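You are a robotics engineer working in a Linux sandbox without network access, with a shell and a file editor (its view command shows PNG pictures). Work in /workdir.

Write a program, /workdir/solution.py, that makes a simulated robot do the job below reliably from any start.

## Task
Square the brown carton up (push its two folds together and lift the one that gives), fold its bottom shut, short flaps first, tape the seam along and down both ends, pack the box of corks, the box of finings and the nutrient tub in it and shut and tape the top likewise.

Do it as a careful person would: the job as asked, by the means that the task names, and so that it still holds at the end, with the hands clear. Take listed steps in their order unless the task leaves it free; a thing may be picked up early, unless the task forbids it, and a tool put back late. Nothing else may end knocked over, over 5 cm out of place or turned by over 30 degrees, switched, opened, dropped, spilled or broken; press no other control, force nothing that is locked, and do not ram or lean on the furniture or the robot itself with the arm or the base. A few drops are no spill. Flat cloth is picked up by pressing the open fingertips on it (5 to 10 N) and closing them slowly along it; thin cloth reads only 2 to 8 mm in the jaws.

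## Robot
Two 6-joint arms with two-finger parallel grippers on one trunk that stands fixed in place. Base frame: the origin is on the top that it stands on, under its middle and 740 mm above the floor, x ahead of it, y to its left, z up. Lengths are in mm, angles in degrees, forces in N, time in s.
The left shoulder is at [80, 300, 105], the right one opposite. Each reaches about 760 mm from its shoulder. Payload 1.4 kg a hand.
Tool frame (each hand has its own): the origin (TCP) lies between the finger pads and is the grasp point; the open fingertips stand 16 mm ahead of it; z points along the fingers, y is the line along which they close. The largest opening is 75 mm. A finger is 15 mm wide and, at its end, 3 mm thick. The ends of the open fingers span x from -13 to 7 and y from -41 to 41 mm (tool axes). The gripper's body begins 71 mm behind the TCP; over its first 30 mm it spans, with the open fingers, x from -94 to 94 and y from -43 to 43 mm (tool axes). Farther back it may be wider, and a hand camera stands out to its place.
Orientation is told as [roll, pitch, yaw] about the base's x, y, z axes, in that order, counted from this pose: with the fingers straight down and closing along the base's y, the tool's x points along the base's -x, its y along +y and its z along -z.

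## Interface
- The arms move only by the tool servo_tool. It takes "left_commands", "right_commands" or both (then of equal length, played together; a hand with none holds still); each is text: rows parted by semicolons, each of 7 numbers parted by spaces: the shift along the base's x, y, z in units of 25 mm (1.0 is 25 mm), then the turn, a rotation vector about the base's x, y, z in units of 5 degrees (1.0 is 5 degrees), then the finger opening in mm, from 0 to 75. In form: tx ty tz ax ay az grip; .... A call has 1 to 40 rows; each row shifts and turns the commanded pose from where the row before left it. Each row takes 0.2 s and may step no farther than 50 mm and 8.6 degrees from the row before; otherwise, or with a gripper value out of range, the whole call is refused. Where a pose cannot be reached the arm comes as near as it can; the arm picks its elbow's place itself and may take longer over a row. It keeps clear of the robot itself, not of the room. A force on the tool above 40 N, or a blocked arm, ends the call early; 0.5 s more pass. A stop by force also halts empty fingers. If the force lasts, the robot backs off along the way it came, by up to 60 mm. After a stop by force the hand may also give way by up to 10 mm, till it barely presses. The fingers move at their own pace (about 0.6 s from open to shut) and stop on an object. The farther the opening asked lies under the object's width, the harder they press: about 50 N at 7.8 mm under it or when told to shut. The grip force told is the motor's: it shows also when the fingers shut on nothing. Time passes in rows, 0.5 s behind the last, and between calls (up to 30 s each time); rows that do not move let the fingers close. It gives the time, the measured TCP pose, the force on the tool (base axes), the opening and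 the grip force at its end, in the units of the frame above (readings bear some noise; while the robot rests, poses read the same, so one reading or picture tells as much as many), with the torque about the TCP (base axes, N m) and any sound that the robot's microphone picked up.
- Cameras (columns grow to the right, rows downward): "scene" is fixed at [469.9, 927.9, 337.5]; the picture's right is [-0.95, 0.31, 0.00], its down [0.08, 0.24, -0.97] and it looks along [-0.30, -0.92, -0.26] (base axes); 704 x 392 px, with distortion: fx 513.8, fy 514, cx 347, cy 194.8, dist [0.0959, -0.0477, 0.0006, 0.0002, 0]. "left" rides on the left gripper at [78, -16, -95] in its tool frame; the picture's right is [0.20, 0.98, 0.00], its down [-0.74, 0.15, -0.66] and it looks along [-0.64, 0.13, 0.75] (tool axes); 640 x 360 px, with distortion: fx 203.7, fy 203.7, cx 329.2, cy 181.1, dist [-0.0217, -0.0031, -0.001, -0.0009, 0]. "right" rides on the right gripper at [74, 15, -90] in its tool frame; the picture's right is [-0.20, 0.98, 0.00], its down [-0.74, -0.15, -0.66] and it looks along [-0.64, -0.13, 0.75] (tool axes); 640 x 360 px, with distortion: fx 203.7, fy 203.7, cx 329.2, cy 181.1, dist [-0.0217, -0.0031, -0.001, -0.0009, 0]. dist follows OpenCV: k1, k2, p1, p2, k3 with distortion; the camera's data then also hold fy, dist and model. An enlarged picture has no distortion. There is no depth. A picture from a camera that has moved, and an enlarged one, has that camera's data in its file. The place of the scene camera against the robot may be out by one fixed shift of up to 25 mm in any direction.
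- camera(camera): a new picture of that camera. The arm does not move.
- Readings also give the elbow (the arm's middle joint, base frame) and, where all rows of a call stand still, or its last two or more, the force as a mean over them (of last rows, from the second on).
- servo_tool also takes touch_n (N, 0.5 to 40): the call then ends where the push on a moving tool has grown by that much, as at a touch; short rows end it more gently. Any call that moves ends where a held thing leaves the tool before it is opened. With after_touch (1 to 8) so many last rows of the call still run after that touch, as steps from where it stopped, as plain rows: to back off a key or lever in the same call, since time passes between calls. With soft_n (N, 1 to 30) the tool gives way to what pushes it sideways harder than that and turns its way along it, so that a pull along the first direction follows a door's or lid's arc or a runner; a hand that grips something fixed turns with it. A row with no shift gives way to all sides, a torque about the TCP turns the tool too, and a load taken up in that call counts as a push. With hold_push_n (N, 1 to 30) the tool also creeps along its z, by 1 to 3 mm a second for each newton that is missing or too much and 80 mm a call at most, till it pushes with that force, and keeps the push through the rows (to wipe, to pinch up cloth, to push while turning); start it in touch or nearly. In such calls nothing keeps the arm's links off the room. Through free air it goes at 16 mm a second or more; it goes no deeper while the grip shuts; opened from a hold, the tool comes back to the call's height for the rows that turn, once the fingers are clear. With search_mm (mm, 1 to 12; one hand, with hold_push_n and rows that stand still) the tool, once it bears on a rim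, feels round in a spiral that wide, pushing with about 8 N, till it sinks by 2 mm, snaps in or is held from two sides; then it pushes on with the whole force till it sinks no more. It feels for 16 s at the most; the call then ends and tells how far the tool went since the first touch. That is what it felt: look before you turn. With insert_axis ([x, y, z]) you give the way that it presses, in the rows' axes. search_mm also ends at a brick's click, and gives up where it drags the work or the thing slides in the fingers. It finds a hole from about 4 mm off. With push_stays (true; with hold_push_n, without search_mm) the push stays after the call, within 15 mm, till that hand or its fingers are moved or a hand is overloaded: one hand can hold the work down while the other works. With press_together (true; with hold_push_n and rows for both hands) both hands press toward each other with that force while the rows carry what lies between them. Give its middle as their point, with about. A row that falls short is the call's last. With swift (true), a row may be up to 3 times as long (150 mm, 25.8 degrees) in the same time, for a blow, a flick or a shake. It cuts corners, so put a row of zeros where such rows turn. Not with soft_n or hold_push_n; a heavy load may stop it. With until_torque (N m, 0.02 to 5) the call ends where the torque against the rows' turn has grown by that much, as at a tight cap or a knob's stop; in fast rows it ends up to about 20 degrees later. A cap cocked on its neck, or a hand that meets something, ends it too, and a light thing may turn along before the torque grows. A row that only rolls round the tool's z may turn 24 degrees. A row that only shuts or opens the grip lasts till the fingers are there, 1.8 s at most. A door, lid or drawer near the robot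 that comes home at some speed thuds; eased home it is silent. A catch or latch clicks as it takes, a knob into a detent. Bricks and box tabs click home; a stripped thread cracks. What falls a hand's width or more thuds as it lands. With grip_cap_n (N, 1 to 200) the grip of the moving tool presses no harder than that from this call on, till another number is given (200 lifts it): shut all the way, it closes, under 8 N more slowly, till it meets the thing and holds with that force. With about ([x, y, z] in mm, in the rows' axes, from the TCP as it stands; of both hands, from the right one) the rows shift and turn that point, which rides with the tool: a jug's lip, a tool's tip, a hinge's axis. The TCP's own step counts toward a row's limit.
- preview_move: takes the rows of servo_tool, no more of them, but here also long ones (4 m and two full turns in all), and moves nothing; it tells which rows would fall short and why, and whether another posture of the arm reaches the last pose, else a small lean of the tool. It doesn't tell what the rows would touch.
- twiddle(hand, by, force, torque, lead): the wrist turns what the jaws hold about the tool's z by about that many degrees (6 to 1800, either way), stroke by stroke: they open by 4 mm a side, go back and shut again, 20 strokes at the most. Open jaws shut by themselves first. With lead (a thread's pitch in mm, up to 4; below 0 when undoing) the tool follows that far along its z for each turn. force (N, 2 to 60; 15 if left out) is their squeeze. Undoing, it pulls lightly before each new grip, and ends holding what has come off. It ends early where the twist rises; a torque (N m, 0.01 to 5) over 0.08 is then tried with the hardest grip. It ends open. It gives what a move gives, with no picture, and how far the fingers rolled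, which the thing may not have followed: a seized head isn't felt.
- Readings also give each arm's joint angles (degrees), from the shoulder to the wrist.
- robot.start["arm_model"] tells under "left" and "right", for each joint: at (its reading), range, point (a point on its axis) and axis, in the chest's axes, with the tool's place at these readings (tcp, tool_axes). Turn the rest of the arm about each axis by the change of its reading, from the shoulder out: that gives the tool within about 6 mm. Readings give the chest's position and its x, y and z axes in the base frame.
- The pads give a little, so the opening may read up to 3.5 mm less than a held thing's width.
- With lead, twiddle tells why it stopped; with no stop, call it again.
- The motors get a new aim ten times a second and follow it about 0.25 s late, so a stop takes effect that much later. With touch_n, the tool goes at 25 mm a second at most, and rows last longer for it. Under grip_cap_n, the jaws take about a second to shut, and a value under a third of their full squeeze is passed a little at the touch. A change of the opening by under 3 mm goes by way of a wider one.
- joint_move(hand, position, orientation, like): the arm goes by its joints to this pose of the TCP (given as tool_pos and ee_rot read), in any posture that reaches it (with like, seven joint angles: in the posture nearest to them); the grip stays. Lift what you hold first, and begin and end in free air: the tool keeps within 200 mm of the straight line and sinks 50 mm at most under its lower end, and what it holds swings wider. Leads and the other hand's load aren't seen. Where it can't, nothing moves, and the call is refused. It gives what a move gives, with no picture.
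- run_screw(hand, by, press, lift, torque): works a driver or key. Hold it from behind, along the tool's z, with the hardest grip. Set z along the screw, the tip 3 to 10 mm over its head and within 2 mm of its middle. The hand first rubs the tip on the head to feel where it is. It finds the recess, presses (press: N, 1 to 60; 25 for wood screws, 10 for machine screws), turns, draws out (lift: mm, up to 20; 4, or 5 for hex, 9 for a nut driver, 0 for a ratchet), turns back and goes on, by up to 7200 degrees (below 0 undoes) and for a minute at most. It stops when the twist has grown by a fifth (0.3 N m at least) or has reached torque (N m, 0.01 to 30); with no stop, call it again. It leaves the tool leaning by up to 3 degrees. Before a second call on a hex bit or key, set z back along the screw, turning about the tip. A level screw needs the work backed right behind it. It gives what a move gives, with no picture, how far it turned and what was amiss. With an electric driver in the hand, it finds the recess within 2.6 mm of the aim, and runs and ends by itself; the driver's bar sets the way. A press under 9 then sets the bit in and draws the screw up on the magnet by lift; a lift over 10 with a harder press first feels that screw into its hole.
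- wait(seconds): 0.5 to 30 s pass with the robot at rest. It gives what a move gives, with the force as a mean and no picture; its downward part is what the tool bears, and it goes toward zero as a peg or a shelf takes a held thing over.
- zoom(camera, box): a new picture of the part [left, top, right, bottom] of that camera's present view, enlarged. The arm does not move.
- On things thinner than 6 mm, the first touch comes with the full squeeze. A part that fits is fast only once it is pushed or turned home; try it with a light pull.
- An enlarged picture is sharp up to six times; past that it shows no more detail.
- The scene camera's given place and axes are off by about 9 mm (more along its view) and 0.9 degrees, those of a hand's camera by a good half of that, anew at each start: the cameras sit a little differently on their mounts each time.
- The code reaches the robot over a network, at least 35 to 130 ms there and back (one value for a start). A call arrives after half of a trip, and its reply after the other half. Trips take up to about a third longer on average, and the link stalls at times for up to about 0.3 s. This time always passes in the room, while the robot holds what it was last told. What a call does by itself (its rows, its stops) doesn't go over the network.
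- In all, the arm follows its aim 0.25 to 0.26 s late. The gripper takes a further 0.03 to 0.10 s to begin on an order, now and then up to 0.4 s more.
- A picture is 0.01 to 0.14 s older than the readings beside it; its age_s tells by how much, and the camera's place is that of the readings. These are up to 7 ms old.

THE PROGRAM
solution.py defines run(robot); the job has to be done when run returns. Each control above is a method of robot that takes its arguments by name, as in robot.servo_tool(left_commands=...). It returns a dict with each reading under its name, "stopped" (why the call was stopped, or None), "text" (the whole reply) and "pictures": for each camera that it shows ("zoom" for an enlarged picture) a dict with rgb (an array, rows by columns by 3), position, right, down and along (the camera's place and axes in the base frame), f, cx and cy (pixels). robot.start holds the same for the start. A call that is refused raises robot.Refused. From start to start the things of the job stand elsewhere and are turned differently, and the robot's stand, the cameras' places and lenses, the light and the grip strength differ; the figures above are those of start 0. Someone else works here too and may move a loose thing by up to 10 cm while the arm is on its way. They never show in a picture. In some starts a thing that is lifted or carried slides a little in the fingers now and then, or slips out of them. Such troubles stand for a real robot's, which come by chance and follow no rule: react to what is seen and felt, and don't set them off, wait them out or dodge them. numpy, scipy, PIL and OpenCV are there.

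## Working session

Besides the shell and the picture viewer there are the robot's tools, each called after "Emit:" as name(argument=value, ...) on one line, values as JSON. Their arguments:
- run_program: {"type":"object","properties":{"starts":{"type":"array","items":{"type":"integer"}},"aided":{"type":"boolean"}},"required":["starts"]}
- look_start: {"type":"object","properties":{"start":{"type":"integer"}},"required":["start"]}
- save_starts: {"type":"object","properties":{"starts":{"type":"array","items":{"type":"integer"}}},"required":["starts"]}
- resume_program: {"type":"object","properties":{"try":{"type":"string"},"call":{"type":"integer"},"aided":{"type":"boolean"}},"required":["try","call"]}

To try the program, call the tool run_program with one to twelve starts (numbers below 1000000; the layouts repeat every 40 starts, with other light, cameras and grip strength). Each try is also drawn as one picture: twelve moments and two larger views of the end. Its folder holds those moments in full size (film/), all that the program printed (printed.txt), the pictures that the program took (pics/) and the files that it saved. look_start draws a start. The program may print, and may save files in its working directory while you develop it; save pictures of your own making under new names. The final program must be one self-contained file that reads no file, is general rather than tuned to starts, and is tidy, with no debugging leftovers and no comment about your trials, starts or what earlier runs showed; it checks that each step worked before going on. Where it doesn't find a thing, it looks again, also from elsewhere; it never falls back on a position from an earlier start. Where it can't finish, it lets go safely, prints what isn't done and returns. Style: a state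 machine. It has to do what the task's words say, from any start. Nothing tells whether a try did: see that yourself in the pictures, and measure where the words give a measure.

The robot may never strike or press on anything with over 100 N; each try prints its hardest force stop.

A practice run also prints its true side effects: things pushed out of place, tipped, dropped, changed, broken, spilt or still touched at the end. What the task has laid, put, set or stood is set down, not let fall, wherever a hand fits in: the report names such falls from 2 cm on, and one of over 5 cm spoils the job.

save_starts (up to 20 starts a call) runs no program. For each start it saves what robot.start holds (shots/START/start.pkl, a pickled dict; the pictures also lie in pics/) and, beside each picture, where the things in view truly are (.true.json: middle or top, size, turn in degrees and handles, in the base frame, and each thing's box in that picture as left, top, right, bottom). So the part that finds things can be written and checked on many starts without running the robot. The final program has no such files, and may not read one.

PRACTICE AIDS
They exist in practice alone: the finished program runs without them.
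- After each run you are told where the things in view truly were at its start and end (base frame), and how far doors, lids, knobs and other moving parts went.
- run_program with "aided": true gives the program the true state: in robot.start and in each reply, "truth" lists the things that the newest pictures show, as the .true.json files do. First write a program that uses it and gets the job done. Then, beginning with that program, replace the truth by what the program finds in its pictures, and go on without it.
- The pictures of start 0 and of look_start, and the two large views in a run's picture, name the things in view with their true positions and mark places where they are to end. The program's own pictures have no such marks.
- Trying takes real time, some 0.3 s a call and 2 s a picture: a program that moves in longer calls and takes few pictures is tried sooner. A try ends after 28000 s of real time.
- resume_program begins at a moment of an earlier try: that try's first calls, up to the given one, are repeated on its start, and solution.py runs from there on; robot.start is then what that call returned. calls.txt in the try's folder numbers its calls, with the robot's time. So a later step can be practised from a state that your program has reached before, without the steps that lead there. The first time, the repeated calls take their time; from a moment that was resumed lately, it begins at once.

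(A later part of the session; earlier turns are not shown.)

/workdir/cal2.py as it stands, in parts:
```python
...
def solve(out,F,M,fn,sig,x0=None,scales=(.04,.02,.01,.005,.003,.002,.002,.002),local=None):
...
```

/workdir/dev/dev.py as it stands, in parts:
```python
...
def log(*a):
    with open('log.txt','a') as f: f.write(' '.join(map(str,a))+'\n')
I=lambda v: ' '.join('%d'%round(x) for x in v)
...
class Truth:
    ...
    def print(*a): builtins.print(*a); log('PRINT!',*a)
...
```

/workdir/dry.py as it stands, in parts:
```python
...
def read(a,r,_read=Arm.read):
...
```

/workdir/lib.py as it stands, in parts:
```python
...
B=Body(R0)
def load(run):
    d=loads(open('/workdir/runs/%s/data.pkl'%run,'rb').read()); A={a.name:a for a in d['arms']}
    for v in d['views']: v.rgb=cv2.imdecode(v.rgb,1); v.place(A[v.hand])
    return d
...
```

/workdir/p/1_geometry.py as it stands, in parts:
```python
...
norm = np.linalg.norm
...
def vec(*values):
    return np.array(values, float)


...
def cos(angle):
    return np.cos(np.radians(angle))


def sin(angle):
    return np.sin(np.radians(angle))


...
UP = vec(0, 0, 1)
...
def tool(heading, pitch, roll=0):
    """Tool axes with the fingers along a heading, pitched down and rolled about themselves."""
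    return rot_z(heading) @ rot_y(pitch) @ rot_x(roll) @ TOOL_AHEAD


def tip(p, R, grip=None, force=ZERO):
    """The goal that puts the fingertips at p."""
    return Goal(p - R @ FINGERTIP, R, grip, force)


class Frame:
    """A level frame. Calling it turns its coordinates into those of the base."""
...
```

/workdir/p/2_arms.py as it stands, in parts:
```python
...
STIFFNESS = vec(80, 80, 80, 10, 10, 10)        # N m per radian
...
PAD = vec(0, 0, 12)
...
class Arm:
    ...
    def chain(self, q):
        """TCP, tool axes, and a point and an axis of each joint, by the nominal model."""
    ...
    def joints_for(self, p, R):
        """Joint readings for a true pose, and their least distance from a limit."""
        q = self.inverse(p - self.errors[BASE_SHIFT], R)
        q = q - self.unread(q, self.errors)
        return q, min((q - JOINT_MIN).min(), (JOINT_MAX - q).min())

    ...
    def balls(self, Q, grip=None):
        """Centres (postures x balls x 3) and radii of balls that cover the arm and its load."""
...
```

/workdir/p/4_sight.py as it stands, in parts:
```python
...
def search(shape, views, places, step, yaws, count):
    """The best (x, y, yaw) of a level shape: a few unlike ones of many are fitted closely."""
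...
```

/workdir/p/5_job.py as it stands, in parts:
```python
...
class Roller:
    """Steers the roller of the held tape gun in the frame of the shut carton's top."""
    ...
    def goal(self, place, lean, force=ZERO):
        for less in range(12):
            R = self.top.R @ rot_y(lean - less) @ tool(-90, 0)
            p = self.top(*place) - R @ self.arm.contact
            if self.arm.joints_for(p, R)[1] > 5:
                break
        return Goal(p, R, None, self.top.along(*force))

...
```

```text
truly, parts that move: brown carton front bottom flap turns from 90 (shut) to 0 (open) degrees: 0 at the start, -0.6 to 90.3 on the way, 53.2 at the end; brown carton left bottom flap turns from 90 (shut) to 0 (open) degrees: 0 at the start, 0 to 148 on the way, 89.2 at the end; brown carton back bottom flap turns from 90 (shut) to 0 (open) degrees: 0 at the start, -1.3 to 90.3 on the way, 64.7 at the end; brown carton right bottom flap turns from 90 (shut) to 0 (open) degrees: -0 at the start, -0.1 to 148.2 on the way, 89.3 at the end; brown carton left wall turns from 90 (shut) to 0 (open) degrees: 2 at the start, 2 to 135 on the way, 92.3 at the end; brown carton back wall turns from 90 (shut) to 0 (open) degrees: 178 at the start, 45 to 178 on the way, 87.7 at the end; brown carton left top flap turns from 90 (shut) to 0 (open) degrees: 0 at the start, 0 to 0.8 on the way, 0.7 at the end; brown carton front top flap turns from 90 (shut) to 0 (open) degrees: 0 at the start, -0.2 to 1.2 on the way, 0.6 at the end
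make_room: the box of finings does not seem to be where it was
tape_near_end: the roller of the tape gun does not follow the carton
check_tape: the carton is not to be seen
seek_all: the carton is not to be seen
seek_all: the carton is not to be seen
seek_all: the carton is not to be seen
seek_all: the carton is not to be seen
STOPPED at recover

start 2008: the program ran to its end; ended at 885 s after 495 calls; force stops 0; side effects: none; picture: runs/062_start2008/film.png
truly, at the start (base frame, mm): brown carton middle [331.0, 157.0, 14.0], turned 87.0 degrees; box of corks middle [221.0, -16.0, 37.0], turned 28.0 degrees; brown carton inside top [375.0, 154.0, 91.0], turned 87.0 degrees; box of finings middle [82.0, -17.0, 18.0], turned -84.0 degrees; nutrient tub middle [219.0, -147.0, 44.0], turned 99.0 degrees; brown carton back bottom flap middle [429.0, 301.0, 23.0], turned to 0.0 degrees (shut 90.0, open 0.0); brown carton back wall middle [340.0, 306.0, 23.0], turned to 178.0 degrees (shut 90.0, open 0.0); packing board middle [315.0, 233.0, 6.0], turned 87.0 degrees; brown carton back top flap middle [251.0, 312.0, 23.0], turned to 0.0 degrees (shut 90.0, open 0.0); brown carton front bottom flap middle [420.0, 151.0, 14.0], turned to 0.0 degrees (shut 90.0, open 0.0); brown carton left bottom flap middle [414.0, 117.0, 20.0], turned to 0.0 degrees (shut 90.0, open 0.0); brown carton left wall middle [329.0, 122.0, 20.0], turned to 2.0 degrees (shut 90.0, open 0.0); brown carton front top flap middle [242.0, 162.0, 14.0], turned to 0.0 degrees (shut 90.0, open 0.0); brown carton left top flap middle [244.0, 127.0, 20.0], turned to 0.0 degrees (shut 90.0, open 0.0); red tape gun middle [331.0, 545.0, 41.0], turned -178.0 degrees
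truly, at the end (base frame, mm): brown carton middle [331.0, 157.0, 14.0], turned 87.0 degrees; box of corks middle [245.0, -324.0, 25.0], turned 1.0 degrees; brown carton inside top [375.0, 154.0, 91.0], turned 87.0 degrees; box of finings middle [82.0, -17.0, 18.0], turned -84.0 degrees; nutrient tub middle [335.0, -326.0, 32.0], turned 92.0 degrees; red tape gun middle [331.0, 545.0, 41.0], turned -178.0 degrees; brown carton left top flap middle [244.0, 127.0, 20.0], turned to 0.0 degrees (shut 90.0, open 0.0); brown carton front top flap middle [242.0, 162.0, 14.0], turned to 0.0 degrees (shut 90.0, open 0.0); brown carton right top flap middle [257.0, 347.0, 16.0], turned to -0.0 degrees (shut 90.0, open 0.0); brown carton left wall middle [329.0, 122.0, 20.0], turned to 2.0 degrees (shut 90.0, open 0.0); brown carton right wall middle [342.0, 342.0, 16.0], turned to 2.0 degrees (shut 90.0, open 0.0); brown carton back top flap middle [251.0, 312.0, 23.0], turned to 0.0 degrees (shut 90.0, open 0.0); brown carton back wall middle [340.0, 306.0, 23.0], turned to 178.0 degrees (shut 90.0, open 0.0); brown carton right bottom flap middle [427.0, 336.0, 16.0], turned to -0.0 degrees (shut 90.0, open 0.0); brown carton back bottom flap middle [429.0, 301.0, 23.0], turned to 0.0 degrees (shut 90.0, open 0.0); packing board middle [315.0, 233.0, 6.0], turned 87.0 degrees
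truly, parts that move: brown carton back bottom flap turns from 90 (shut) to 0 (open) degrees: 0 at the start, 0 to 0 on the way, 0 at the end; brown carton back wall turns from 90 (shut) to 0 (open) degrees: 178 at the start, 178 to 178 on the way, 178 at the end; brown carton back top flap turns from 90 (shut) to 0 (open) degrees: 0 at the start, 0 to 0 on the way, 0 at the end; brown carton front bottom flap turns from 90 (shut) to 0 (open) degrees: 0 at the start, 0 to 0 on the way, 0 at the end; brown carton left bottom flap turns from 90 (shut) to 0 (open) degrees: 0 at the start, 0 to 0 on the way, 0 at the end; brown carton left wall turns from 90 (shut) to 0 (open) degrees: 2 at the start, 2 to 2 on the way, 2 at the end; brown carton front top flap turns from 90 (shut) to 0 (open) degrees: 0 at the start, 0 to 0 on the way, 0 at the end; brown carton left top flap turns from 90 (shut) to 0 (open) degrees: 0 at the start, 0 to 0 on the way, 0 at the end
make_room: the nutrient tub does not seem to be where it was
make_room: joint_move was refused: it found no way there; nothing moved
make_room: a move ended early (out of reach)
make_room: a move ended early (out of reach)
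make_room: a move ended early (out of reach)
make_room: a move ended early (out of reach)
make_room: a move ended early (out of reach)
STOPPED at recover

start 2009: the program ran to its end; ended at 1493 s after 759 calls; force stops 0; side effects: parcel back bottom is still touched; picture: runs/062_start2009/film.png
truly, at the start (base frame, mm): brown carton middle [370.0, 43.0, 14.0], turned 85.0 degrees; box of corks middle [510.0, -173.0, 31.0], turned 88.0 degrees; brown carton inside top [414.0, 39.0, 91.0], turned 85.0 degrees; box of finings middle [129.0, -119.0, 34.0], turned 137.0 degrees; nutrient tub middle [391.0, -195.0, 44.0], turned 150.0 degrees; brown carton back wall middle [382.0, 193.0, 23.0], turned to 178.0 degrees (shut 90.0, open 0.0); brown carton right bottom flap middle [470.0, 220.0, 16.0], turned to -0.0 degrees (shut 90.0, open 0.0); brown carton back bottom flap middle [471.0, 185.0, 23.0], turned to 0.0 degrees (shut 90.0, open 0.0); brown carton back top flap middle [294.0, 200.0, 23.0], turned to 0.0 degrees (shut 90.0, open 0.0); packing board middle [330.0, 182.0, 6.0], turned 89.0 degrees; red tape gun middle [332.0, 495.0, 41.0], turned -176.0 degrees; brown carton front bottom flap middle [458.0, 36.0, 14.0], turned to 0.0 degrees (shut 90.0, open 0.0); brown carton left wall middle [367.0, 8.0, 20.0], turned to 2.0 degrees (shut 90.0, open 0.0); brown carton left bottom flap middle [451.0, 1.0, 20.0], turned to 0.0 degrees (shut 90.0, open 0.0); brown carton left top flap middle [282.0, 15.0, 20.0], turned to 0.0 degrees (shut 90.0, open 0.0)
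truly, at the end (base frame, mm): brown carton middle [376.0, 80.0, 138.0], turned -131.0 degrees; box of corks middle [255.0, -325.0, 25.0], turned -179.0 degrees; brown carton inside top [434.0, 29.0, 183.0], turned -131.0 degrees; box of finings middle [362.0, -323.0, 28.0], turned 0.0 degrees; nutrient tub middle [446.0, -323.0, 32.0], turned 151.0 degrees; brown carton back bottom flap middle [466.0, 7.0, 194.0], turned to 82.3 degrees (shut 90.0, open 0.0); brown carton front bottom flap middle [399.0, 60.0, 212.0], turned to 52.8 degrees (shut 90.0, open 0.0); brown carton back wall middle [494.0, -18.0, 138.0], turned to 88.5 degrees (shut 90.0, open 0.0); brown carton left bottom flap middle [485.0, 85.0, 186.0], turned to 89.5 degrees (shut 90.0, open 0.0); brown carton right bottom flap middle [386.0, -24.0, 186.0], turned to 89.4 degrees (shut 90.0, open 0.0); brown carton left wall middle [509.0, 115.0, 138.0], turned to 91.5 degrees (shut 90.0, open 0.0); brown carton right wall middle [361.0, -53.0, 138.0], turned to 91.5 degrees (shut 90.0, open 0.0); brown carton back top flap middle [494.0, -18.0, 50.0], turned to -0.3 degrees (shut 90.0, open 0.0); brown carton left top flap middle [509.0, 115.0, 54.0], turned to 0.0 degrees (shut 90.0, open 0.0); brown carton right top flap middle [361.0, -53.0, 54.0], turned to 0.0 degrees (shut 90.0, open 0.0); packing board middle [330.0, 182.0, 6.0], turned 89.0 degrees
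truly, parts that move: brown carton back wall turns from 90 (shut) to 0 (open) degrees: 178 at the start, 45 to 178 on the way, 88.5 at the end; brown carton right bottom flap turns from 90 (shut) to 0 (open) degrees: -0 at the start, -0 to 148.2 on the way, 89.4 at the end; brown carton back bottom flap turns from 90 (shut) to 0 (open) degrees: 0 at the start, -1.5 to 90.3 on the way, 82.3 at the end; brown carton back top flap turns from 90 (shut) to 0 (open) degrees: 0 at the start, -1.4 to 1.5 on the way, -0.3 at the end; brown carton front bottom flap turns from 90 (shut) to 0 (open) degrees: 0 at the start, 0 to 90.3 on the way, 52.8 at the end; brown carton left wall turns from 90 (shut) to 0 (open) degrees: 2 at the start, 2 to 135 on the way, 91.5 at the end; brown carton left bottom flap turns from 90 (shut) to 0 (open) degrees: 0 at the start, 0 to 148 on the way, 89.5 at the end; brown carton left top flap turns from 90 (shut) to 0 (open) degrees: 0 at the start, 0 to 0 on the way, 0 at the end
make_room: the box of corks does not seem to be where it was
tape_near_end: the roller of the tape gun does not follow the carton
The bottom lacks tape at 17 spots.
fold_bottom_longs: the long flaps catch on the short ones
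fold_bottom_longs: the long flaps catch on the short ones
fold_bottom_longs: the long flaps catch on the short ones
fold_bottom_longs: the carton does not seem to be where it was
fold_bottom_longs: the long flaps catch on the short ones
STOPPED at recover

start 2010: the program ran to its end; ended at 1549 s after 779 calls; force stops 0; side effects: none; picture: runs/062_start2010/film.png
truly, at the start (base frame, mm): brown carton middle [315.0, 70.0, 14.0], turned 82.0 degrees; box of corks middle [264.0, -85.0, 37.0], turned 166.0 degrees; brown carton inside top [359.0, 64.0, 91.0], turned 82.0 degrees; box of finings middle [129.0, -108.0, 36.0], turned 47.0 degrees; nutrient tub middle [350.0, -195.0, 44.0], turned -117.0 degrees; brown carton back bottom flap middle [423.0, 207.0, 23.0], turned to 0.0 degrees (shut 90.0, open 0.0); brown carton back wall middle [335.0, 219.0, 23.0], turned to 178.0 degrees (shut 90.0, open 0.0); brown carton back top flap middle [247.0, 230.0, 23.0], turned to 0.0 degrees (shut 90.0, open 0.0); red tape gun middle [325.0, 448.0, 41.0], turned -176.0 degrees; packing board middle [321.0, 135.0, 6.0], turned 89.0 degrees; brown carton front bottom flap middle [403.0, 58.0, 14.0], turned to 0.0 degrees (shut 90.0, open 0.0); brown carton left bottom flap middle [395.0, 24.0, 20.0], turned to 0.0 degrees (shut 90.0, open 0.0); brown carton left wall middle [311.0, 35.0, 20.0], turned to 2.0 degrees (shut 90.0, open 0.0); brown carton front top flap middle [227.0, 82.0, 14.0], turned to 0.0 degrees (shut 90.0, open 0.0); brown carton left top flap middle [226.0, 46.0, 20.0], turned to 0.0 degrees (shut 90.0, open 0.0)
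truly, at the end (base frame, mm): brown carton middle [329.0, 131.0, 64.0], turned 9.0 degrees; red tape gun middle [322.0, 445.0, 41.0], turned -176.0 degrees; brown carton front top flap middle [335.0, 93.0, 115.0], turned to 90.1 degrees (shut 90.0, open 0.0); packing board middle [321.0, 135.0, 6.0], turned 89.0 degrees; brown carton left top flap middle [271.0, 46.0, 111.0], turned to 90.0 degrees (shut 90.0, open 0.0); brown carton right top flap middle [417.0, 65.0, 109.0], turned to 93.0 degrees (shut 90.0, open 0.0); brown carton back top flap middle [353.0, 18.0, 115.0], turned to 90.3 degrees (shut 90.0, open 0.0); brown carton left wall middle [234.0, 38.0, 64.0], turned to 87.4 degrees (shut 90.0, open 0.0); brown carton right wall middle [455.0, 73.0, 64.0], turned to 87.4 degrees (shut 90.0, open 0.0); brown carton back wall middle [359.0, -20.0, 64.0], turned to 92.6 degrees (shut 90.0, open 0.0); brown carton back bottom flap middle [353.0, 18.0, 14.0], turned to 90.0 degrees (shut 90.0, open 0.0)
truly, parts that move: brown carton back bottom flap turns from 90 (shut) to 0 (open) degrees: 0 at the start, -1.4 to 90.3 on the way, 90 at the end; brown carton back wall turns from 90 (shut) to 0 (open) degrees: 178 at the start, 45 to 178 on the way, 92.6 at the end; brown carton back top flap turns from 90 (shut) to 0 (open) degrees: 0 at the start, -0.3 to 90.3 on the way, 90.3 at the end; brown carton front bottom flap turns from 90 (shut) to 0 (open) degrees: 0 at the start, 0 to 90.3 on the way, 90 at the end; brown carton left bottom flap turns from 90 (shut) to 0 (open) degrees: 0 at the start, 0 to 147.8 on the way, 89.7 at the end; brown carton left wall turns from 90 (shut) to 0 (open) degrees: 2 at the start, 2 to 135 on the way, 87.4 at the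 end; brown carton front top flap turns from 90 (shut) to 0 (open) degrees: 0 at the start, 0 to 90.7 on the way, 90.1 at the end; brown carton left top flap turns from 90 (shut) to 0 (open) degrees: 0 at the start, -1.2 to 116.9 on the way, 90 at the end
make_room: the box of corks does not seem to be where it was
The job is done.

start 2011: the program ran to its end; ended at 2028 s after 1034 calls; force stops 0; side effects: none; picture: runs/062_start2011/film.png
truly, at the start (base frame, mm): brown carton middle [348.0, -25.0, 14.0], turned 89.0 degrees; box of corks middle [232.0, -215.0, 37.0], turned -86.0 degrees; brown carton inside top [392.0, -26.0, 91.0], turned 89.0 degrees; box of finings middle [322.0, -229.0, 40.0], turned 103.0 degrees; nutrient tub middle [421.0, -181.0, 44.0], turned -148.0 degrees; red tape gun middle [329.0, 363.0, 41.0], turned -176.0 degrees; brown carton right bottom flap middle [435.0, 159.0, 16.0], turned to -0.0 degrees (shut 90.0, open 0.0); brown carton right wall middle [350.0, 160.0, 16.0], turned to 2.0 degrees (shut 90.0, open 0.0); brown carton back wall middle [350.0, 125.0, 23.0], turned to 178.0 degrees (shut 90.0, open 0.0); brown carton back bottom flap middle [438.0, 124.0, 23.0], turned to 0.0 degrees (shut 90.0, open 0.0); brown carton back top flap middle [261.0, 126.0, 23.0], turned to 0.0 degrees (shut 90.0, open 0.0); brown carton left bottom flap middle [432.0, -61.0, 20.0], turned to 0.0 degrees (shut 90.0, open 0.0); brown carton left wall middle [347.0, -60.0, 20.0], turned to 2.0 degrees (shut 90.0, open 0.0); packing board middle [329.0, 50.0, 6.0], turned 89.0 degrees; brown carton left top flap middle [262.0, -59.0, 20.0], turned to 0.0 degrees (shut 90.0, open 0.0); brown carton front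 bottom flap middle [436.0, -26.0, 14.0], turned to 0.0 degrees (shut 90.0, open 0.0)
truly, at the end (base frame, mm): brown carton middle [352.0, 109.0, 139.0], turned -153.0 degrees; box of corks middle [244.0, -328.0, 37.0], turned 1.0 degrees; brown carton inside top [387.0, 40.0, 183.0], turned -153.0 degrees; box of finings middle [349.0, -323.0, 40.0], turned 0.0 degrees; nutrient tub middle [432.0, -326.0, 44.0], turned -148.0 degrees; brown carton right wall middle [285.0, -12.0, 139.0], turned to 87.7 degrees (shut 90.0, open 0.0); brown carton right bottom flap middle [320.0, 4.0, 185.0], turned to 90.0 degrees (shut 90.0, open 0.0); brown carton left bottom flap middle [450.0, 74.0, 185.0], turned to 90.0 degrees (shut 90.0, open 0.0); brown carton left wall middle [484.0, 90.0, 139.0], turned to 87.7 degrees (shut 90.0, open 0.0); brown carton right top flap middle [285.0, -12.0, 54.0], turned to 0.0 degrees (shut 90.0, open 0.0); brown carton back bottom flap middle [400.0, 3.0, 189.0], turned to 90.3 degrees (shut 90.0, open 0.0); brown carton front bottom flap middle [370.0, 75.0, 189.0], turned to 90.2 degrees (shut 90.0, open 0.0); brown carton back wall middle [417.0, -31.0, 139.0], turned to 92.3 degrees (shut 90.0, open 0.0); brown carton left top flap middle [484.0, 90.0, 54.0], turned to 0.2 degrees (shut 90.0, open 0.0); brown carton back top flap middle [417.0, -30.0, 50.0], turned to 0.3 degrees (shut 90.0, open 0.0); packing board middle [328.0, 50.0, 6.0], turned 89.0 degrees
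truly, parts that move: brown carton right bottom flap turns from 90 (shut) to 0 (open) degrees: -0 at the start, -0 to 147 on the way, 90 at the end; brown carton right wall turns from 90 (shut) to 0 (open) degrees: 2 at the start, 2 to 135 on the way, 87.7 at the end; brown carton back wall turns from 90 (shut) to 0 (open) degrees: 178 at the start, 45 to 178 on the way, 92.3 at the end; brown carton back bottom flap turns from 90 (shut) to 0 (open) degrees: 0 at the start, -1.4 to 90.3 on the way, 90.3 at the end; brown carton back top flap turns from 90 (shut) to 0 (open) degrees: 0 at the start, -0.5 to 2 on the way, 0.3 at the end; brown carton left bottom flap turns from 90 (shut) to 0 (open) degrees: 0 at the start, 0 to 148.8 on the way, 90 at the end; brown carton left wall turns from 90 (shut) to 0 (open) degrees: 2 at the start, 2 to 135 on the way, 87.7 at the end; brown carton left top flap turns from 90 (shut) to 0 (open) degrees: 0 at the start, 0 to 0.4 on the way, 0.2 at the end
tape_near_end: the roller of the tape gun does not follow the carton
The bottom lacks tape at 16 spots.
return_gun: the right hand cannot reach [ 438. -112.  239.]
turn_over: the right hand cannot reach [415. -77. 136.]
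turn_over: the right hand cannot reach [415. -78. 136.]
turn_over: the right hand cannot reach [416. -78. 136.]
The bottom lacks tape at 1 spots.
return_gun: the right hand cannot reach [ 463. -101.  239.]
turn_over: the right hand cannot reach [440. -69. 136.]
STOPPED at recover

start 2019: the program ran to its end; ended at 1590 s after 803 calls; force stops 0; side effects: parcel back bottom is still touched; picture: runs/062_start2019/film.png
truly, at the start (base frame, mm): box of corks middle [380.0, -130.0, 37.0], turned 83.0 degrees; brown carton inside top [397.0, 194.0, 91.0], turned 91.0 degrees; nutrient tub middle [352.0, 27.0, 44.0], turned 7.0 degrees; brown carton back bottom flap middle [438.0, 345.0, 23.0], turned to 0.0 degrees (shut 90.0, open 0.0); brown carton back wall middle [349.0, 342.0, 23.0], turned to 178.0 degrees (shut 90.0, open 0.0); packing board middle [331.0, 267.0, 6.0], turned 91.0 degrees; brown carton right bottom flap middle [433.0, 380.0, 16.0], turned to -0.0 degrees (shut 90.0, open 0.0); brown carton right wall middle [348.0, 378.0, 16.0], turned to 2.0 degrees (shut 90.0, open 0.0); brown carton front bottom flap middle [441.0, 195.0, 14.0], turned to 0.0 degrees (shut 90.0, open 0.0); brown carton left bottom flap middle [438.0, 160.0, 20.0], turned to 0.0 degrees (shut 90.0, open 0.0); brown carton left wall middle [354.0, 157.0, 20.0], turned to 2.0 degrees (shut 90.0, open 0.0); brown carton back top flap middle [260.0, 340.0, 23.0], turned to 0.0 degrees (shut 90.0, open 0.0); brown carton right top flap middle [263.0, 375.0, 16.0], turned to -0.0 degrees (shut 90.0, open 0.0); brown carton front top flap middle [264.0, 190.0, 14.0], turned to 0.0 degrees (shut 90.0, open 0.0); brown carton left top flap middle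 [269.0, 155.0, 20.0], turned to 0.0 degrees (shut 90.0, open 0.0); red tape gun middle [319.0, 580.0, 41.0], turned -174.0 degrees
truly, at the end (base frame, mm): brown carton middle [447.0, 94.0, 139.0], turned -149.0 degrees; brown carton back bottom flap middle [516.0, -6.0, 208.0], turned to 59.4 degrees (shut 90.0, open 0.0); brown carton front bottom flap middle [464.0, 68.0, 213.0], turned to 52.9 degrees (shut 90.0, open 0.0); brown carton back wall middle [531.0, -34.0, 138.0], turned to 87.6 degrees (shut 90.0, open 0.0); brown carton left bottom flap middle [554.0, 66.0, 185.0], turned to 89.3 degrees (shut 90.0, open 0.0); brown carton left wall middle [586.0, 87.0, 137.0], turned to 92.4 degrees (shut 90.0, open 0.0); brown carton back top flap middle [530.0, -34.0, 49.0], turned to 0.1 degrees (shut 90.0, open 0.0); brown carton front top flap middle [447.0, 93.0, 50.0], turned to 1.5 degrees (shut 90.0, open 0.0); brown carton left top flap middle [584.0, 87.0, 52.0], turned to 0.0 degrees (shut 90.0, open 0.0); packing board middle [331.0, 267.0, 6.0], turned 91.0 degrees
truly, parts that move: brown carton back bottom flap turns from 90 (shut) to 0 (open) degrees: 0 at the start, -1 to 90.3 on the way, 59.4 at the end; brown carton back wall turns from 90 (shut) to 0 (open) degrees: 178 at the start, 45 to 178 on the way, 87.6 at the end; brown carton right bottom flap turns from 90 (shut) to 0 (open) degrees: -0 at the start, -0 to 148.4 on the way, 89.4 at the end; brown carton right wall turns from 90 (shut) to 0 (open) degrees: 2 at the start, 2 to 135 on the way, 92.4 at the end; brown carton front bottom flap turns from 90 (shut) to 0 (open) degrees: 0 at the start, -0.9 to 90.3 on the way, 52.9 at the end; brown carton left bottom flap turns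 from 90 (shut) to 0 (open) degrees: 0 at the start, 0 to 148.3 on the way, 89.3 at the end; brown carton left wall turns from 90 (shut) to 0 (open) degrees: 2 at the start, 2 to 135 on the way, 92.4 at the end; brown carton back top flap turns from 90 (shut) to 0 (open) degrees: 0 at the start, -0.3 to 1.4 on the way, 0.1 at the end
make_room: the nutrient tub does not seem to be where it was
tape_near_end: the roller of the tape gun does not follow the carton
The bottom lacks tape at 14 spots.
fold_bottom_longs: the long flaps catch on the short ones
fold_bottom_longs: the long flaps catch on the short ones
fold_bottom_longs: the long flaps catch on the short ones
fold_bottom_longs: the carton does not seem to be where it was
fold_bottom_longs: the long flaps catch on the short ones
STOPPED at recover

start 2025: the program ran to its end; ended at 1875 s after 989 calls; force stops 0; side effects: none; picture: runs/062_start2025/film.png
truly, at the start (base frame, mm): brown carton middle [326.0, 65.0, 14.0], turned 102.0 degrees; box of corks middle [167.0, -142.0, 36.0], turned 149.0 degrees; brown carton inside top [370.0, 74.0, 91.0], turned 102.0 degrees; box of finings middle [318.0, -142.0, 40.0], turned 77.0 degrees; nutrient tub middle [399.0, -149.0, 44.0], turned 153.0 degrees; brown carton back bottom flap middle [383.0, 230.0, 23.0], turned to 0.0 degrees (shut 90.0, open 0.0); brown carton back wall middle [296.0, 212.0, 23.0], turned to 178.0 degrees (shut 90.0, open 0.0); packing board middle [333.0, 170.0, 6.0], turned 91.0 degrees; red tape gun middle [322.0, 483.0, 41.0], turned -174.0 degrees; brown carton back top flap middle [209.0, 194.0, 23.0], turned to 0.0 degrees (shut 90.0, open 0.0); brown carton front bottom flap middle [413.0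, 83.0, 14.0], turned to 0.0 degrees (shut 90.0, open 0.0); brown carton left bottom flap middle [416.0, 48.0, 20.0], turned to 0.0 degrees (shut 90.0, open 0.0); brown carton left wall middle [333.0, 31.0, 20.0], turned to 2.0 degrees (shut 90.0, open 0.0); brown carton front top flap middle [239.0, 48.0, 14.0], turned to 0.0 degrees (shut 90.0, open 0.0); brown carton left top flap middle [250.0, 14.0, 20.0], turned to 0.0 degrees (shut 90.0, open 0.0)
truly, at the end (base frame, mm): brown carton middle [345.0, 141.0, 139.0], turned -151.0 degrees; box of corks middle [247.0, -322.0, 25.0], turned 0.0 degrees; brown carton inside top [382.0, 73.0, 183.0], turned -151.0 degrees; box of finings middle [348.0, -323.0, 28.0], turned 0.0 degrees; nutrient tub middle [436.0, -323.0, 32.0], turned 154.0 degrees; brown carton left bottom flap middle [447.0, 109.0, 185.0], turned to 90.0 degrees (shut 90.0, open 0.0); brown carton left wall middle [480.0, 127.0, 139.0], turned to 89.8 degrees (shut 90.0, open 0.0); brown carton right wall middle [284.0, 19.0, 139.0], turned to 89.8 degrees (shut 90.0, open 0.0); brown carton right bottom flap middle [318.0, 38.0, 185.0], turned to 90.0 degrees (shut 90.0, open 0.0); brown carton front bottom flap middle [364.0, 107.0, 189.0], turned to 90.2 degrees (shut 90.0, open 0.0); brown carton back bottom flap middle [401.0, 39.0, 189.0], turned to 90.3 degrees (shut 90.0, open 0.0); brown carton right top flap middle [284.0, 20.0, 54.0], turned to 0.0 degrees (shut 90.0, open 0.0); brown carton left top flap middle [480.0, 127.0, 54.0], turned to 0.2 degrees (shut 90.0, open 0.0); brown carton back wall middle [419.0, 6.0, 139.0], turned to 90.2 degrees (shut 90.0, open 0.0); brown carton front top flap middle [346.0, 140.0, 50.0],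 turned to 0.8 degrees (shut 90.0, open 0.0); brown carton back top flap middle [419.0, 6.0, 50.0], turned to 0.2 degrees (shut 90.0, open 0.0)
truly, parts that move: brown carton back bottom flap turns from 90 (shut) to 0 (open) degrees: 0 at the start, -1 to 90.3 on the way, 90.3 at the end; brown carton back wall turns from 90 (shut) to 0 (open) degrees: 178 at the start, 45 to 178 on the way, 90.2 at the end; brown carton back top flap turns from 90 (shut) to 0 (open) degrees: 0 at the start, -0.1 to 1.5 on the way, 0.2 at the end; brown carton front bottom flap turns from 90 (shut) to 0 (open) degrees: 0 at the start, 0 to 90.3 on the way, 90.2 at the end; brown carton left bottom flap turns from 90 (shut) to 0 (open) degrees: 0 at the start, 0 to 147.8 on the way, 90 at the end; brown carton left wall turns from 90 (shut) to 0 (open) degrees: 2 at the start, 2 to 135 on the way, 89.8 at the end; brown carton front top flap turns from 90 (shut) to 0 (open) degrees: 0 at the start, -0.1 to 3.3 on the way, 0.8 at the end; brown carton left top flap turns from 90 (shut) to 0 (open) degrees: 0 at the start, 0 to 0.3 on the way, 0.2 at the end
tape_near_end: the roller of the tape gun does not follow the carton
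The bottom lacks tape at 17 spots.
return_gun: the right hand cannot reach [460. -72. 239.]
The bottom lacks tape at 1 spots.
return_gun: the right hand cannot reach [469. -65. 239.]
turn_over: the right hand cannot reach [439. -35. 136.]
turn_over: the right hand cannot reach [439. -37. 136.]
turn_over: the right hand cannot reach [439. -35. 136.]
turn_over: the right hand cannot reach [440. -36. 136.]
STOPPED at recover

start 2026: the program ran to its end; ended at 1530 s after 756 calls; force stops 0; side effects: none; picture: runs/062_start2026/film.png
truly, at the start (base frame, mm): brown carton middle [348.0, 120.0, 14.0], turned 88.0 degrees; box of corks middle [175.0, -180.0, 37.0], turned -135.0 degrees; brown carton inside top [393.0, 118.0, 91.0], turned 88.0 degrees; nutrient tub middle [320.0, -69.0, 44.0], turned 122.0 degrees; brown carton back wall middle [354.0, 270.0, 23.0], turned to 178.0 degrees (shut 90.0, open 0.0); brown carton back bottom flap middle [443.0, 266.0, 23.0], turned to 0.0 degrees (shut 90.0, open 0.0); brown carton right bottom flap middle [440.0, 301.0, 16.0], turned to -0.0 degrees (shut 90.0, open 0.0); brown carton right wall middle [355.0, 305.0, 16.0], turned to 2.0 degrees (shut 90.0, open 0.0); brown carton right top flap middle [271.0, 308.0, 16.0], turned to -0.0 degrees (shut 90.0, open 0.0); packing board middle [331.0, 196.0, 6.0], turned 88.0 degrees; brown carton back top flap middle [265.0, 273.0, 23.0], turned to 0.0 degrees (shut 90.0, open 0.0); brown carton front bottom flap middle [437.0, 116.0, 14.0], turned to 0.0 degrees (shut 90.0, open 0.0); brown carton left bottom flap middle [431.0, 81.0, 20.0], turned to 0.0 degrees (shut 90.0, open 0.0); brown carton left wall middle [347.0, 85.0, 20.0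], turned to 2.0 degrees (shut 90.0, open 0.0); red tape gun middle [340.0, 508.0, 41.0], turned -177.0 degrees; brown carton left top flap middle [262.0, 88.0, 20.0], turned to 0.0 degrees (shut 90.0, open 0.0)
truly, at the end (base frame, mm): brown carton middle [395.0, 118.0, 139.0], turned -120.0 degrees; box of corks middle [236.0, -321.0, 25.0], turned -179.0 degrees; brown carton inside top [462.0, 80.0, 183.0], turned -120.0 degrees; box of finings middle [411.0, -324.0, 18.0], turned -179.0 degrees; nutrient tub middle [327.0, -322.0, 32.0], turned 122.0 degrees; brown carton front bottom flap middle [422.0, 103.0, 212.0], turned to 53.0 degrees (shut 90.0, open 0.0); brown carton left bottom flap middle [498.0, 143.0, 186.0], turned to 89.1 degrees (shut 90.0, open 0.0); brown carton right bottom flap middle [426.0, 15.0, 185.0], turned to 89.6 degrees (shut 90.0, open 0.0); brown carton right wall middle [406.0, -18.0, 139.0], turned to 89.1 degrees (shut 90.0, open 0.0); brown carton back bottom flap middle [503.0, 54.0, 214.0], turned to 49.2 degrees (shut 90.0, open 0.0); brown carton left wall middle [517.0, 176.0, 139.0], turned to 89.1 degrees (shut 90.0, open 0.0); brown carton back wall middle [528.0, 40.0, 139.0], turned to 90.9 degrees (shut 90.0, open 0.0); brown carton front top flap middle [396.0, 117.0, 50.0], turned to 0.9 degrees (shut 90.0, open 0.0); brown carton right top flap middle [406.0, -18.0, 54.0], turned to -0.0 degrees (shut 90.0, open 0.0); brown carton left top flap middle [517.0, 175.0, 54.0], turned to 1.3 degrees (shut 90.0, open 0.0); packing board middle [331.0, 196.0, 6.0], turned 88.0 degrees
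truly, parts that move: brown carton back wall turns from 90 (shut) to 0 (open) degrees: 178 at the start, 45 to 178 on the way, 90.9 at the end; brown carton back bottom flap turns from 90 (shut) to 0 (open) degrees: 0 at the start, -1.1 to 90.3 on the way, 49.2 at the end; brown carton right bottom flap turns from 90 (shut) to 0 (open) degrees: -0 at the start, -0 to 148.7 on the way, 89.6 at the end; brown carton right wall turns from 90 (shut) to 0 (open) degrees: 2 at the start, 2 to 135 on the way, 89.1 at the end; brown carton right top flap turns from 90 (shut) to 0 (open) degrees: -0 at the start, -0 to -0 on the way, -0 at the end; brown carton back top flap turns from 90 (shut) to 0 (open) degrees: 0 at the start, 0 to 5.1 on the way, 0.7 at the end; brown carton front bottom flap turns from 90 (shut) to 0 (open) degrees: 0 at the start, -0.2 to 90.3 on the way, 53 at the end; brown carton left bottom flap turns from 90 (shut) to 0 (open) degrees: 0 at the start, 0 to 147.9 on the way, 89.1 at the end
tape_near_end: the roller of the tape gun does not follow the carton
The bottom lacks tape at 17 spots.
fold_bottom_longs: the carton does not seem to be where it was
fold_bottom_longs: the right hand cannot reach [562.  76. 266.]
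fold_bottom_longs: the right hand cannot reach [563.  76. 266.]
fold_bottom_longs: the right hand cannot reach [562.  78. 266.]
fold_bottom_longs: the right hand cannot reach [562.  76. 266.]
fold_bottom_longs: the right hand cannot reach [560.  76. 265.]
STOPPED at recover
```

```bash
cd /workdir; for s in 2000 2026 2010; do awk '/== .* hold_shut/{p=1} p&&/tape_near_end|hold_shut|find_carton/{print} /== .* (recover|tape_seam)/&&p{exit}' runs/062_start$s/log.txt | sed -E 's/ [a-z]{2}=[-0-9]+//g; s/tape_near_end:[0-9]+//; s/ w[0-9.]+//g' | grep -v '^==' | cut -c1-170 | head -14; echo; done
```

```text
  273 hold_shut:1840 R(380 60 193) e(-3 -4 -6) r(-2 1 0) F(0 0 -13) f(-1 0 10) | C(318 50 138) y15  
  274 hold_shut:1842 L(308 151 266) e(1 0 1) r(0 0 0) | C(318 50 138) y15  
    # find_carton (320 52 189) y16.7 o89 f(92 105 90 96) s0.47 4s
  295  R(377 62 192) e(-7 -2 -7) r(-1 1 1) F(0 0 -19) f(1 0 12) | C(318 50 138) y16  
  296  L(181 13 136) e(-1 3 -6) r(1 0 0) | C(318 50 138) y16  
  299  L(186 12 132) e(0 1 -4) r(0 0 0) | C(318 50 138) y16  
  300  L(186 12 135) e(0 1 -3) r(0 0 0) | C(318 50 138) y16  
  301  L(191 14 136) e(-6 0 -3) r(0 1 -1) | C(318 50 138) y16  
  302  L(197 15 138) e(-8 -1 -1) r(0 0 -2) F(3 1 0) f(-7 0 -6) R(373 64 192) e(-10 0 -7) r(-1 2 1) F(-2 -1 -19) f(1 0 11) | C(319 50 140) y16  
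  303  L(231 15 144) e(24 -1 7) r(-1 -5 1) F(7 2 0) f(-5 0 -5) R(368 67 193) e(-15 3 -5) r(0 2 3) F(-6 -2 -19) f(0 0 10) | C(346 53 138) y20  
  304  L(231 16 143) e(26 -6 11) r(-2 -5 2) F(7 2 0) f(-5 -4 -1) | C(346 53 138) y19 rip 
  305  L(236 21 141) e(32 -6 13) r(-2 -6 2) F(7 2 0) f(-4 -4 -2) | C(352 56 138) y19  
PRINT! tape_near_end: the roller of the tape gun does not follow the carton

  291 hold_shut:1840 R(378 62 193) e(-1 -3 -6) r(-1 0 0) F(0 0 -13) f(0 0 12) | C(317 53 138) y15  
  292 hold_shut:1842 L(306 153 267) e(2 0 2) r(0 0 0) | C(317 53 138) y15  
    # find_carton (318 52 189) y16.0 o89 f(92 99 90 96) s0.45 3s
  312  R(375 64 192) e(-4 -1 -6) r(-1 1 0) F(0 0 -19) f(-1 0 13) | C(316 53 138) y15  
  313  L(179 16 139) e(-1 4 -3) r(1 1 0) | C(316 53 138) y15  
  316  L(184 16 135) e(0 2 -1) r(0 0 0) | C(316 53 138) y15  
  317  L(188 18 135) e(-7 2 -1) r(0 1 -1) | C(316 53 138) y15  
  318  L(191 19 136) e(-13 2 0) r(1 2 -2) F(3 1 0) f(-7 -1 -7) R(374 65 193) e(-6 0 -6) r(-1 1 1) F(-2 -1 -19) f(-1 0 11) | C(317 53 139) y15  
  319  L(222 15 144) e(17 -1 8) r(-1 -4 1) F(7 2 0) f(-6 0 -7) R(366 69 194) e(-13 3 -5) r(0 2 2) F(-6 -2 -19) f(1 0 13) | C(340 52 138) y19  
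  320  L(229 18 143) e(25 -4 12) r(-1 -5 1) F(7 2 0) f(-4 -4 -1) | C(347 55 138) y19  
  321  L(230 21 143) e(27 -6 16) r(-2 -5 1) F(7 2 0) f(-5 -4 -2) | C(347 56 138) y19  
PRINT! tape_near_end: the roller of the tape gun does not follow the carton

  435 hold_shut:1840 R(379 60 193) e(-2 -1 -6) r(-1 0 -1) F(0 0 -13) f(1 0 13) | C(319 48 138) y16  
  436 hold_shut:1842 L(303 145 265) e(1 -2 0) r(0 -1 0) | C(319 48 138) y16  
    # find_carton (321 48 189) y16.9 o89 f(91 105 90 96) s0.46 3s
  457  R(377 61 190) e(-4 0 -9) r(-1 1 0) F(0 0 -19) f(-1 -1 16) | C(318 49 138) y16  
  458  L(183 8 136) e(0 2 -6) r(1 0 0) | C(318 49 138) y16  
  461  L(188 7 132) e(1 0 -4) r(0 0 0) | C(318 49 138) y16  
  462  L(193 9 136) e(-5 -2 -2) r(0 0 -1) | C(318 49 138) y16  
  463  L(197 11 137) e(-9 -2 -2) r(0 0 -2) F(3 1 0) f(-7 -1 -6) R(375 63 191) e(-7 2 -8) r(-1 1 0) F(-2 -1 -19) f(1 0 14) | C(318 49 138) y16  
  464  L(220 10 141) e(13 -3 3) r(-1 -3 0) F(7 2 0) f(-6 -2 -8) R(367 67 191) e(-15 6 -7) r(0 2 2) F(-6 -2 -19) f(1 1 12) | C(335 50 139) y19  
  465  L(225 15 146) e(19 -2 -2) r(0 -4 1) F(7 2 0) f(-6 -4 -8) | C(341 52 139) y19  
  466  L(224 19 162) e(19 0 -1) r(0 -3 2) F(7 2 0) f(-5 -1 -8) | C(340 52 138) y19 rip 
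  467  L(224 20 175) e(19 1 -2) r(0 -3 2) F(7 2 0) f(-6 -1 -8) | C(341 52 138) y19 rip 
  470  L(221 18 180) e(16 0 -1) r(0 -3 2) F(2 1 0) f(-2 1 -7) R(366 65 191) e(-15 4 -8) r(-1 2 2) F(-2 0 -19) f(-2 0 14) | C(341 53 138) y19  
  471  L(222 23 187) e(-1 0 -4) r(0 0 0) F(1 0 0) f(-3 0 -7) R(369 64 191) e(-13 4 -8) r(-1 1 2) F(-1 0 -19) f(-1 0 15) | C(341 53 138) y19  
```

```bash
cd /workdir; cat > t.py <<'E'
import re,glob
for f in sorted(glob.glob('runs/061*/log.txt')):
    L=open(f).read().split('== '); k=0
    for b in L:
        if re.match(r'\d+ tape_(near|far)',b) and k<4:
            k+=1; o=[]
            r=re.search(r'R\(.*?f\((.*?)\)',b)
            for l in b.split('\n'):
                m=re.search(r'L\((.*?)\) e\((-?\d+) .*? F\((-?\d+) .*?f\((-?\d+) \S+ (-?\d+)\).*C\((\d+) \d+ (\d+)\) y\d+(.*)',l)
                if m and len(o)<6: o.append('F%s f%s,%s e%s C%s/%s%s'%(m[3],m[4],m[5],m[2],m[6],m[7][-2:],'*'*m[8].count('rip')))
            print(f[-12:-8],b.split()[1][5],'R',r[1],'|',' | '.join(o))
E
python3 t.py | head -18
```

```text
1040 n R -1 -2 10 | F3 f-6,-6 e-8 C318/38 | F6 f-4,-1 e9 C331/38 | F6 f-5,-8 e11 C333/38* | F6 f-6,-8 e11 C333/38* | F6 f-6,-8 e12 C333/38 | F2 f-2,-7 e10 C334/38
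1040 f R -2 -1 19 | F-3 f12,-3 e6 C334/38 | F-7 f3,-7 e2 C334/38* | F-7 f13,-2 e1 C334/38* | F-7 f14,-2 e1 C333/38* | F-7 f14,-3 e-1 C333/38 | F-7 f8,-4 e-1 C333/38
1047 n R -2 -1 10 | F3 f-7,-6 e-3 C316/38 | F6 f-7,-7 e14 C328/38 | F6 f-5,-8 e19 C332/38* | F6 f-6,-7 e20 C332/38* | F6 f-5,-8 e20 C333/38 | F2 f-3,-6 e18 C333/38
1047 f R -1 0 18 | 
1047 n R 1 0 12 | F3 f-7,-8 e-2 C334/38 | F6 f-6,-6 e15 C347/38 | F6 f-5,-6 e16 C348/38* | F6 f-7,-8 e17 C348/38* | F6 f-6,-9 e17 C349/38 | F2 f-2,-8 e15 C349/38
1047 f R 0 -1 19 | 
1051 n R 1 -1 13 | F3 f-7,-7 e-16 C320/38 | F6 f-7,-4 e4 C335/38* | F6 f-5,-1 e7 C336/38 | F6 f-4,-8 e11 C341/38 | F6 f-6,-7 e12 C341/38 | F6 f-5,-8 e12 C341/38
1051 f R 0 -1 20 | F-3 f10,-3 e16 C342/38* | F-7 f7,-4 e12 C341/38 | F-7 f17,-2 e9 C341/38* | F-7 f14,-3 e7 C340/38* | F-7 f12,-3 e6 C340/38 | F-7 f12,-2 e6 C339/38
1054 n R 0 0 11 | F3 f-6,-7 e-4 C316/38 | F6 f-5,-2 e11 C327/38 | F6 f-6,-8 e12 C328/38* | F6 f-6,-8 e12 C328/38* | F6 f-5,-8 e12 C328/38* | F2 f-1,-7 e9 C329/38
1054 f R 1 -1 20 | F-3 f12,-3 e8 C329/38* | F-7 f2,-6 e1 C329/38* | F-7 f11,-3 e0 C328/38* | F-7 f13,-3 e-1 C328/38* | F-7 f10,-3 e-1 C328/38 | F-7 f9,-3 e-2 C327/38
1054 n R 1 1 10 | F3 f-6,-6 e1 C325/64 | F6 f-8,-3 e8 C331/64 | F6 f-5,-7 e9 C331/64** | F6 f-4,-7 e9 C331/64* | F6 f-4,-8 e9 C331/64* | F2 f-2,-8 e7 C332/64
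1054 f R 0 0 20 | F-3 f10,-4 e-1 C332/64 | F-7 f10,-5 e-4 C332/64* | F-7 f7,-3 e-4 C332/64* | F-7 f6,-2 e-5 C331/64 | F-7 f6,-2 e-5 C331/64** | F-7 f5,-2 e-5 C331/64*
1056 n R 0 0 12 | F3 f-6,-6 e1 C317/38 | F6 f-6,-2 e15 C328/39* | F6 f-6,-8 e16 C329/38 | F6 f-7,-8 e17 C329/38* | F6 f-6,-7 e17 C329/38* | F2 f-2,-7 e14 C330/38
1056 f R 0 0 20 | F-3 f10,-3 e3 C330/38 | F-7 f14,-2 e1 C330/38* | F-7 f14,-2 e0 C330/38* | F-7 f12,-1 e-1 C329/38* | F-7 f11,-3 e-2 C329/38 | F-7 f7,-2 e-3 C329/38
1056 n R 0 0 10 | F3 f-7,-7 e0 C330/64 | F6 f-7,-6 e11 C338/64 | F6 f-5,-8 e13 C340/64* | F6 f-6,-7 e14 C340/64* | F6 f-4,-7 e14 C340/64* | F2 f-2,-7 e14 C341/64
1056 f R 1 0 21 | F-3 f10,-3 e3 C341/64 | F-7 f14,-4 e0 C341/64* | F-7 f7,-2 e-1 C341/64* | F-7 f6,-3 e-2 C340/64* | F-7 f6,-2 e-3 C340/64* | F-7 f6,-3 e-3 C340/64*
1075 n R 0 -1 9 | F3 f-6,-6 e-6 C316/38 | F6 f-6,-6 e10 C327/38 | F6 f-6,-8 e11 C328/38* | F6 f-5,-8 e11 C328/38* | F6 f-4,-8 e12 C328/38* | F2 f-2,-7 e9 C329/38
1075 f R 0 -1 21 | F-3 f10,-2 e3 C329/38 | F-7 f10,-4 e0 C329/38* | F-7 f14,-2 e-1 C328/38* | F-7 f13,-2 e-1 C328/38* | F-7 f10,-2 e-2 C328/38 | F-7 f6,-2 e-3 C328/38
```

```bash
cd /workdir; cat > t.py <<'E'
exec(open('lib.py').read())
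TR=pickle.load(open('/tmp/tr.pkl','rb')); a=B.right
for run in ('061_start1054','061_start1051'):
  for t in [t for t in TR[run] if t[1]=='right' and t[5][2]<-12][:5]:
    q=t[3]; p,R,P,A=a.chain(q); J=np.vstack([np.cross(A,p-P).T/1000,A.T]); tau=np.radians(t[7]-q)*STIFFNESS
    print(t[0][:10],'q',I(t[2]),'aim-meas',t[7]-q,'dr',I(t[4]),'F',I(t[5]),'W',np.linalg.solve(J.T,tau),'off %d'%norm(a.chain(t[7])[0]-p))
E
python3 t.py
```

```text
hold_shut: q 41 8 1 27 26 -20 aim-meas [ 0.5  3.8  3.3  8.4 -0.8  0.2] dr 1 0 1 -1 1 -1 F 0 0 -13 W [ -0.4   1.7 -12.4   0.4  -0.1  -0. ] off 77
tape_near_ q 41 8 1 27 26 -20 aim-meas [ 0.2  3.9  3.3  9.2 -1.7 -0.1] dr 1 0 1 -1 1 -1 F 0 0 -19 W [  1.    1.4 -11.9   0.    0.1   0.1] off 81
tape_seam: q 28 4 8 33 52 -42 aim-meas [ 0.3  4.1  3.9  8.9 -7.  -0.6] dr 1 -1 1 -1 0 1 F 0 0 -14 W [ -0.9   1.1 -15.5   0.1  -0.3  -0.2] off 81
tape_far_e q 28 4 8 33 52 -42 aim-meas [  0.2   5.6   5.1  13.2 -10.2  -0.6] dr 1 -1 1 -1 0 1 F 0 0 -20 W [  1.3   0.9 -18.9  -0.7   0.1   0.4] off 112
fold_top_s q 71 -15 47 1 -30 19 aim-meas [-0.6  3.3  4.2 11.3  2.5 -0.9] dr -1 1 1 -1 1 -1 F 0 0 -15 W [  3.1  -2.5 -16.1   0.8  -0.4   0.6] off 93
hold_shut: q 40 8 0 28 28 -23 aim-meas [ 0.5  3.5  3.6  9.  -1.8  0.3] dr 1 0 1 -1 1 -1 F 0 0 -13 W [ -3.3  -0.1 -13.9   0.8  -0.7  -0.4] off 80
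tape_near_ q 40 8 0 28 28 -23 aim-meas [ 0.4  3.7  3.6 10.1 -2.7  0.1] dr 1 0 1 -1 1 -1 F 0 0 -19 W [ -2.3   0.2 -13.3   0.4  -0.4  -0.3] off 86
tape_seam: q 27 8 3 38 55 -48 aim-meas [ 0.2  3.7  4.1  8.  -7.9  0.1] dr 0 -1 1 -1 0 1 F 0 0 -14 W [ -5.5   0.  -17.4   1.   -0.9  -1.3] off 79
tape_far_e q 27 8 3 38 55 -48 aim-meas [  0.1   5.5   5.2  11.8 -11.3   0.1] dr 0 -1 1 -1 0 1 F 0 0 -20 W [ -1.4   0.3 -20.6   0.   -0.3  -0.3] off 110
```

```bash
cd /workdir; cat > t.py <<'E'
exec(open('lib.py').read())
a=B.right; l=B.left; l.contact=vec(183,30,-9)
ang=np.arange(0,360,15); disc=np.array([(80+55*cos(t),-23+55*sin(t),z) for t in ang for z in (-33,-9,15)]+[(x,y,z) for x in (-110,-60,0) for y in (-12,12) for z in (-20,16)])
for F in (Frame((320,50,189),13),Frame((325,52,114.8),10)):
  ro=Roller(B,Frame(F(0,0,3),F.yaw))
  for x,h,pit in ((64,62,35),(64,68,35),(64,68,42),(64,62,45),(64,68,48),(64,62,52),(75,62,52),(75,68,48)):
    g=tip(F(x,0,8),tool(F.yaw+h,pit)); q,m=a.joints_for(g.p,g.R); p,R,P,A=a.chain(q)
    t=(np.cross(p+R@PAD-P,-22*UP)*A).sum(1)/1000; give=norm(a.chain(q+np.degrees(t/STIFFNESS))[0]-p); X,r=a.balls(q,75); c=[]
    for pl,le in (((-122,0,-56),20),((-76,0,9),20),((-88,0,9),16)):
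        G=ro.goal(vec(*pl),le); D_=G.p+disc@G.R.T; c.append((norm(D_[:,None]-X[0],axis=-1)-r).min())
    print(x,h,pit,'mm/N %.2f'%(give/22),'Fmax %.0f'%min(40,29/max(.1,give/22-5)),'margin %d'%m,'gun gap',I(c))
E
python3 t.py
```

```text
64 62 35 mm/N 7.16 Fmax 13 margin 56 gun gap 53 21 39
64 68 35 mm/N 6.78 Fmax 16 margin 52 gun gap 56 22 41
64 68 42 mm/N 6.14 Fmax 25 margin 39 gun gap 58 24 43
64 62 45 mm/N 6.12 Fmax 26 margin 38 gun gap 48 26 43
64 68 48 mm/N 5.53 Fmax 40 margin 28 gun gap 49 27 45
64 62 52 mm/N 5.29 Fmax 40 margin 24 gun gap 37 24 36
75 62 52 mm/N 5.32 Fmax 40 margin 23 gun gap 42 30 40
75 68 48 mm/N 5.56 Fmax 40 margin 27 gun gap 53 37 53
64 62 35 mm/N 7.73 Fmax 11 margin 62 gun gap 54 22 40
64 68 35 mm/N 7.35 Fmax 12 margin 56 gun gap 57 23 42
64 68 42 mm/N 6.75 Fmax 17 margin 58 gun gap 59 25 44
64 62 45 mm/N 6.73 Fmax 17 margin 57 gun gap 48 27 44
64 68 48 mm/N 6.17 Fmax 25 margin 48 gun gap 51 28 46
64 62 52 mm/N 5.95 Fmax 31 margin 44 gun gap 39 24 38
75 62 52 mm/N 5.99 Fmax 29 margin 43 gun gap 44 32 42
75 68 48 mm/N 6.21 Fmax 24 margin 47 gun gap 55 38 55
```

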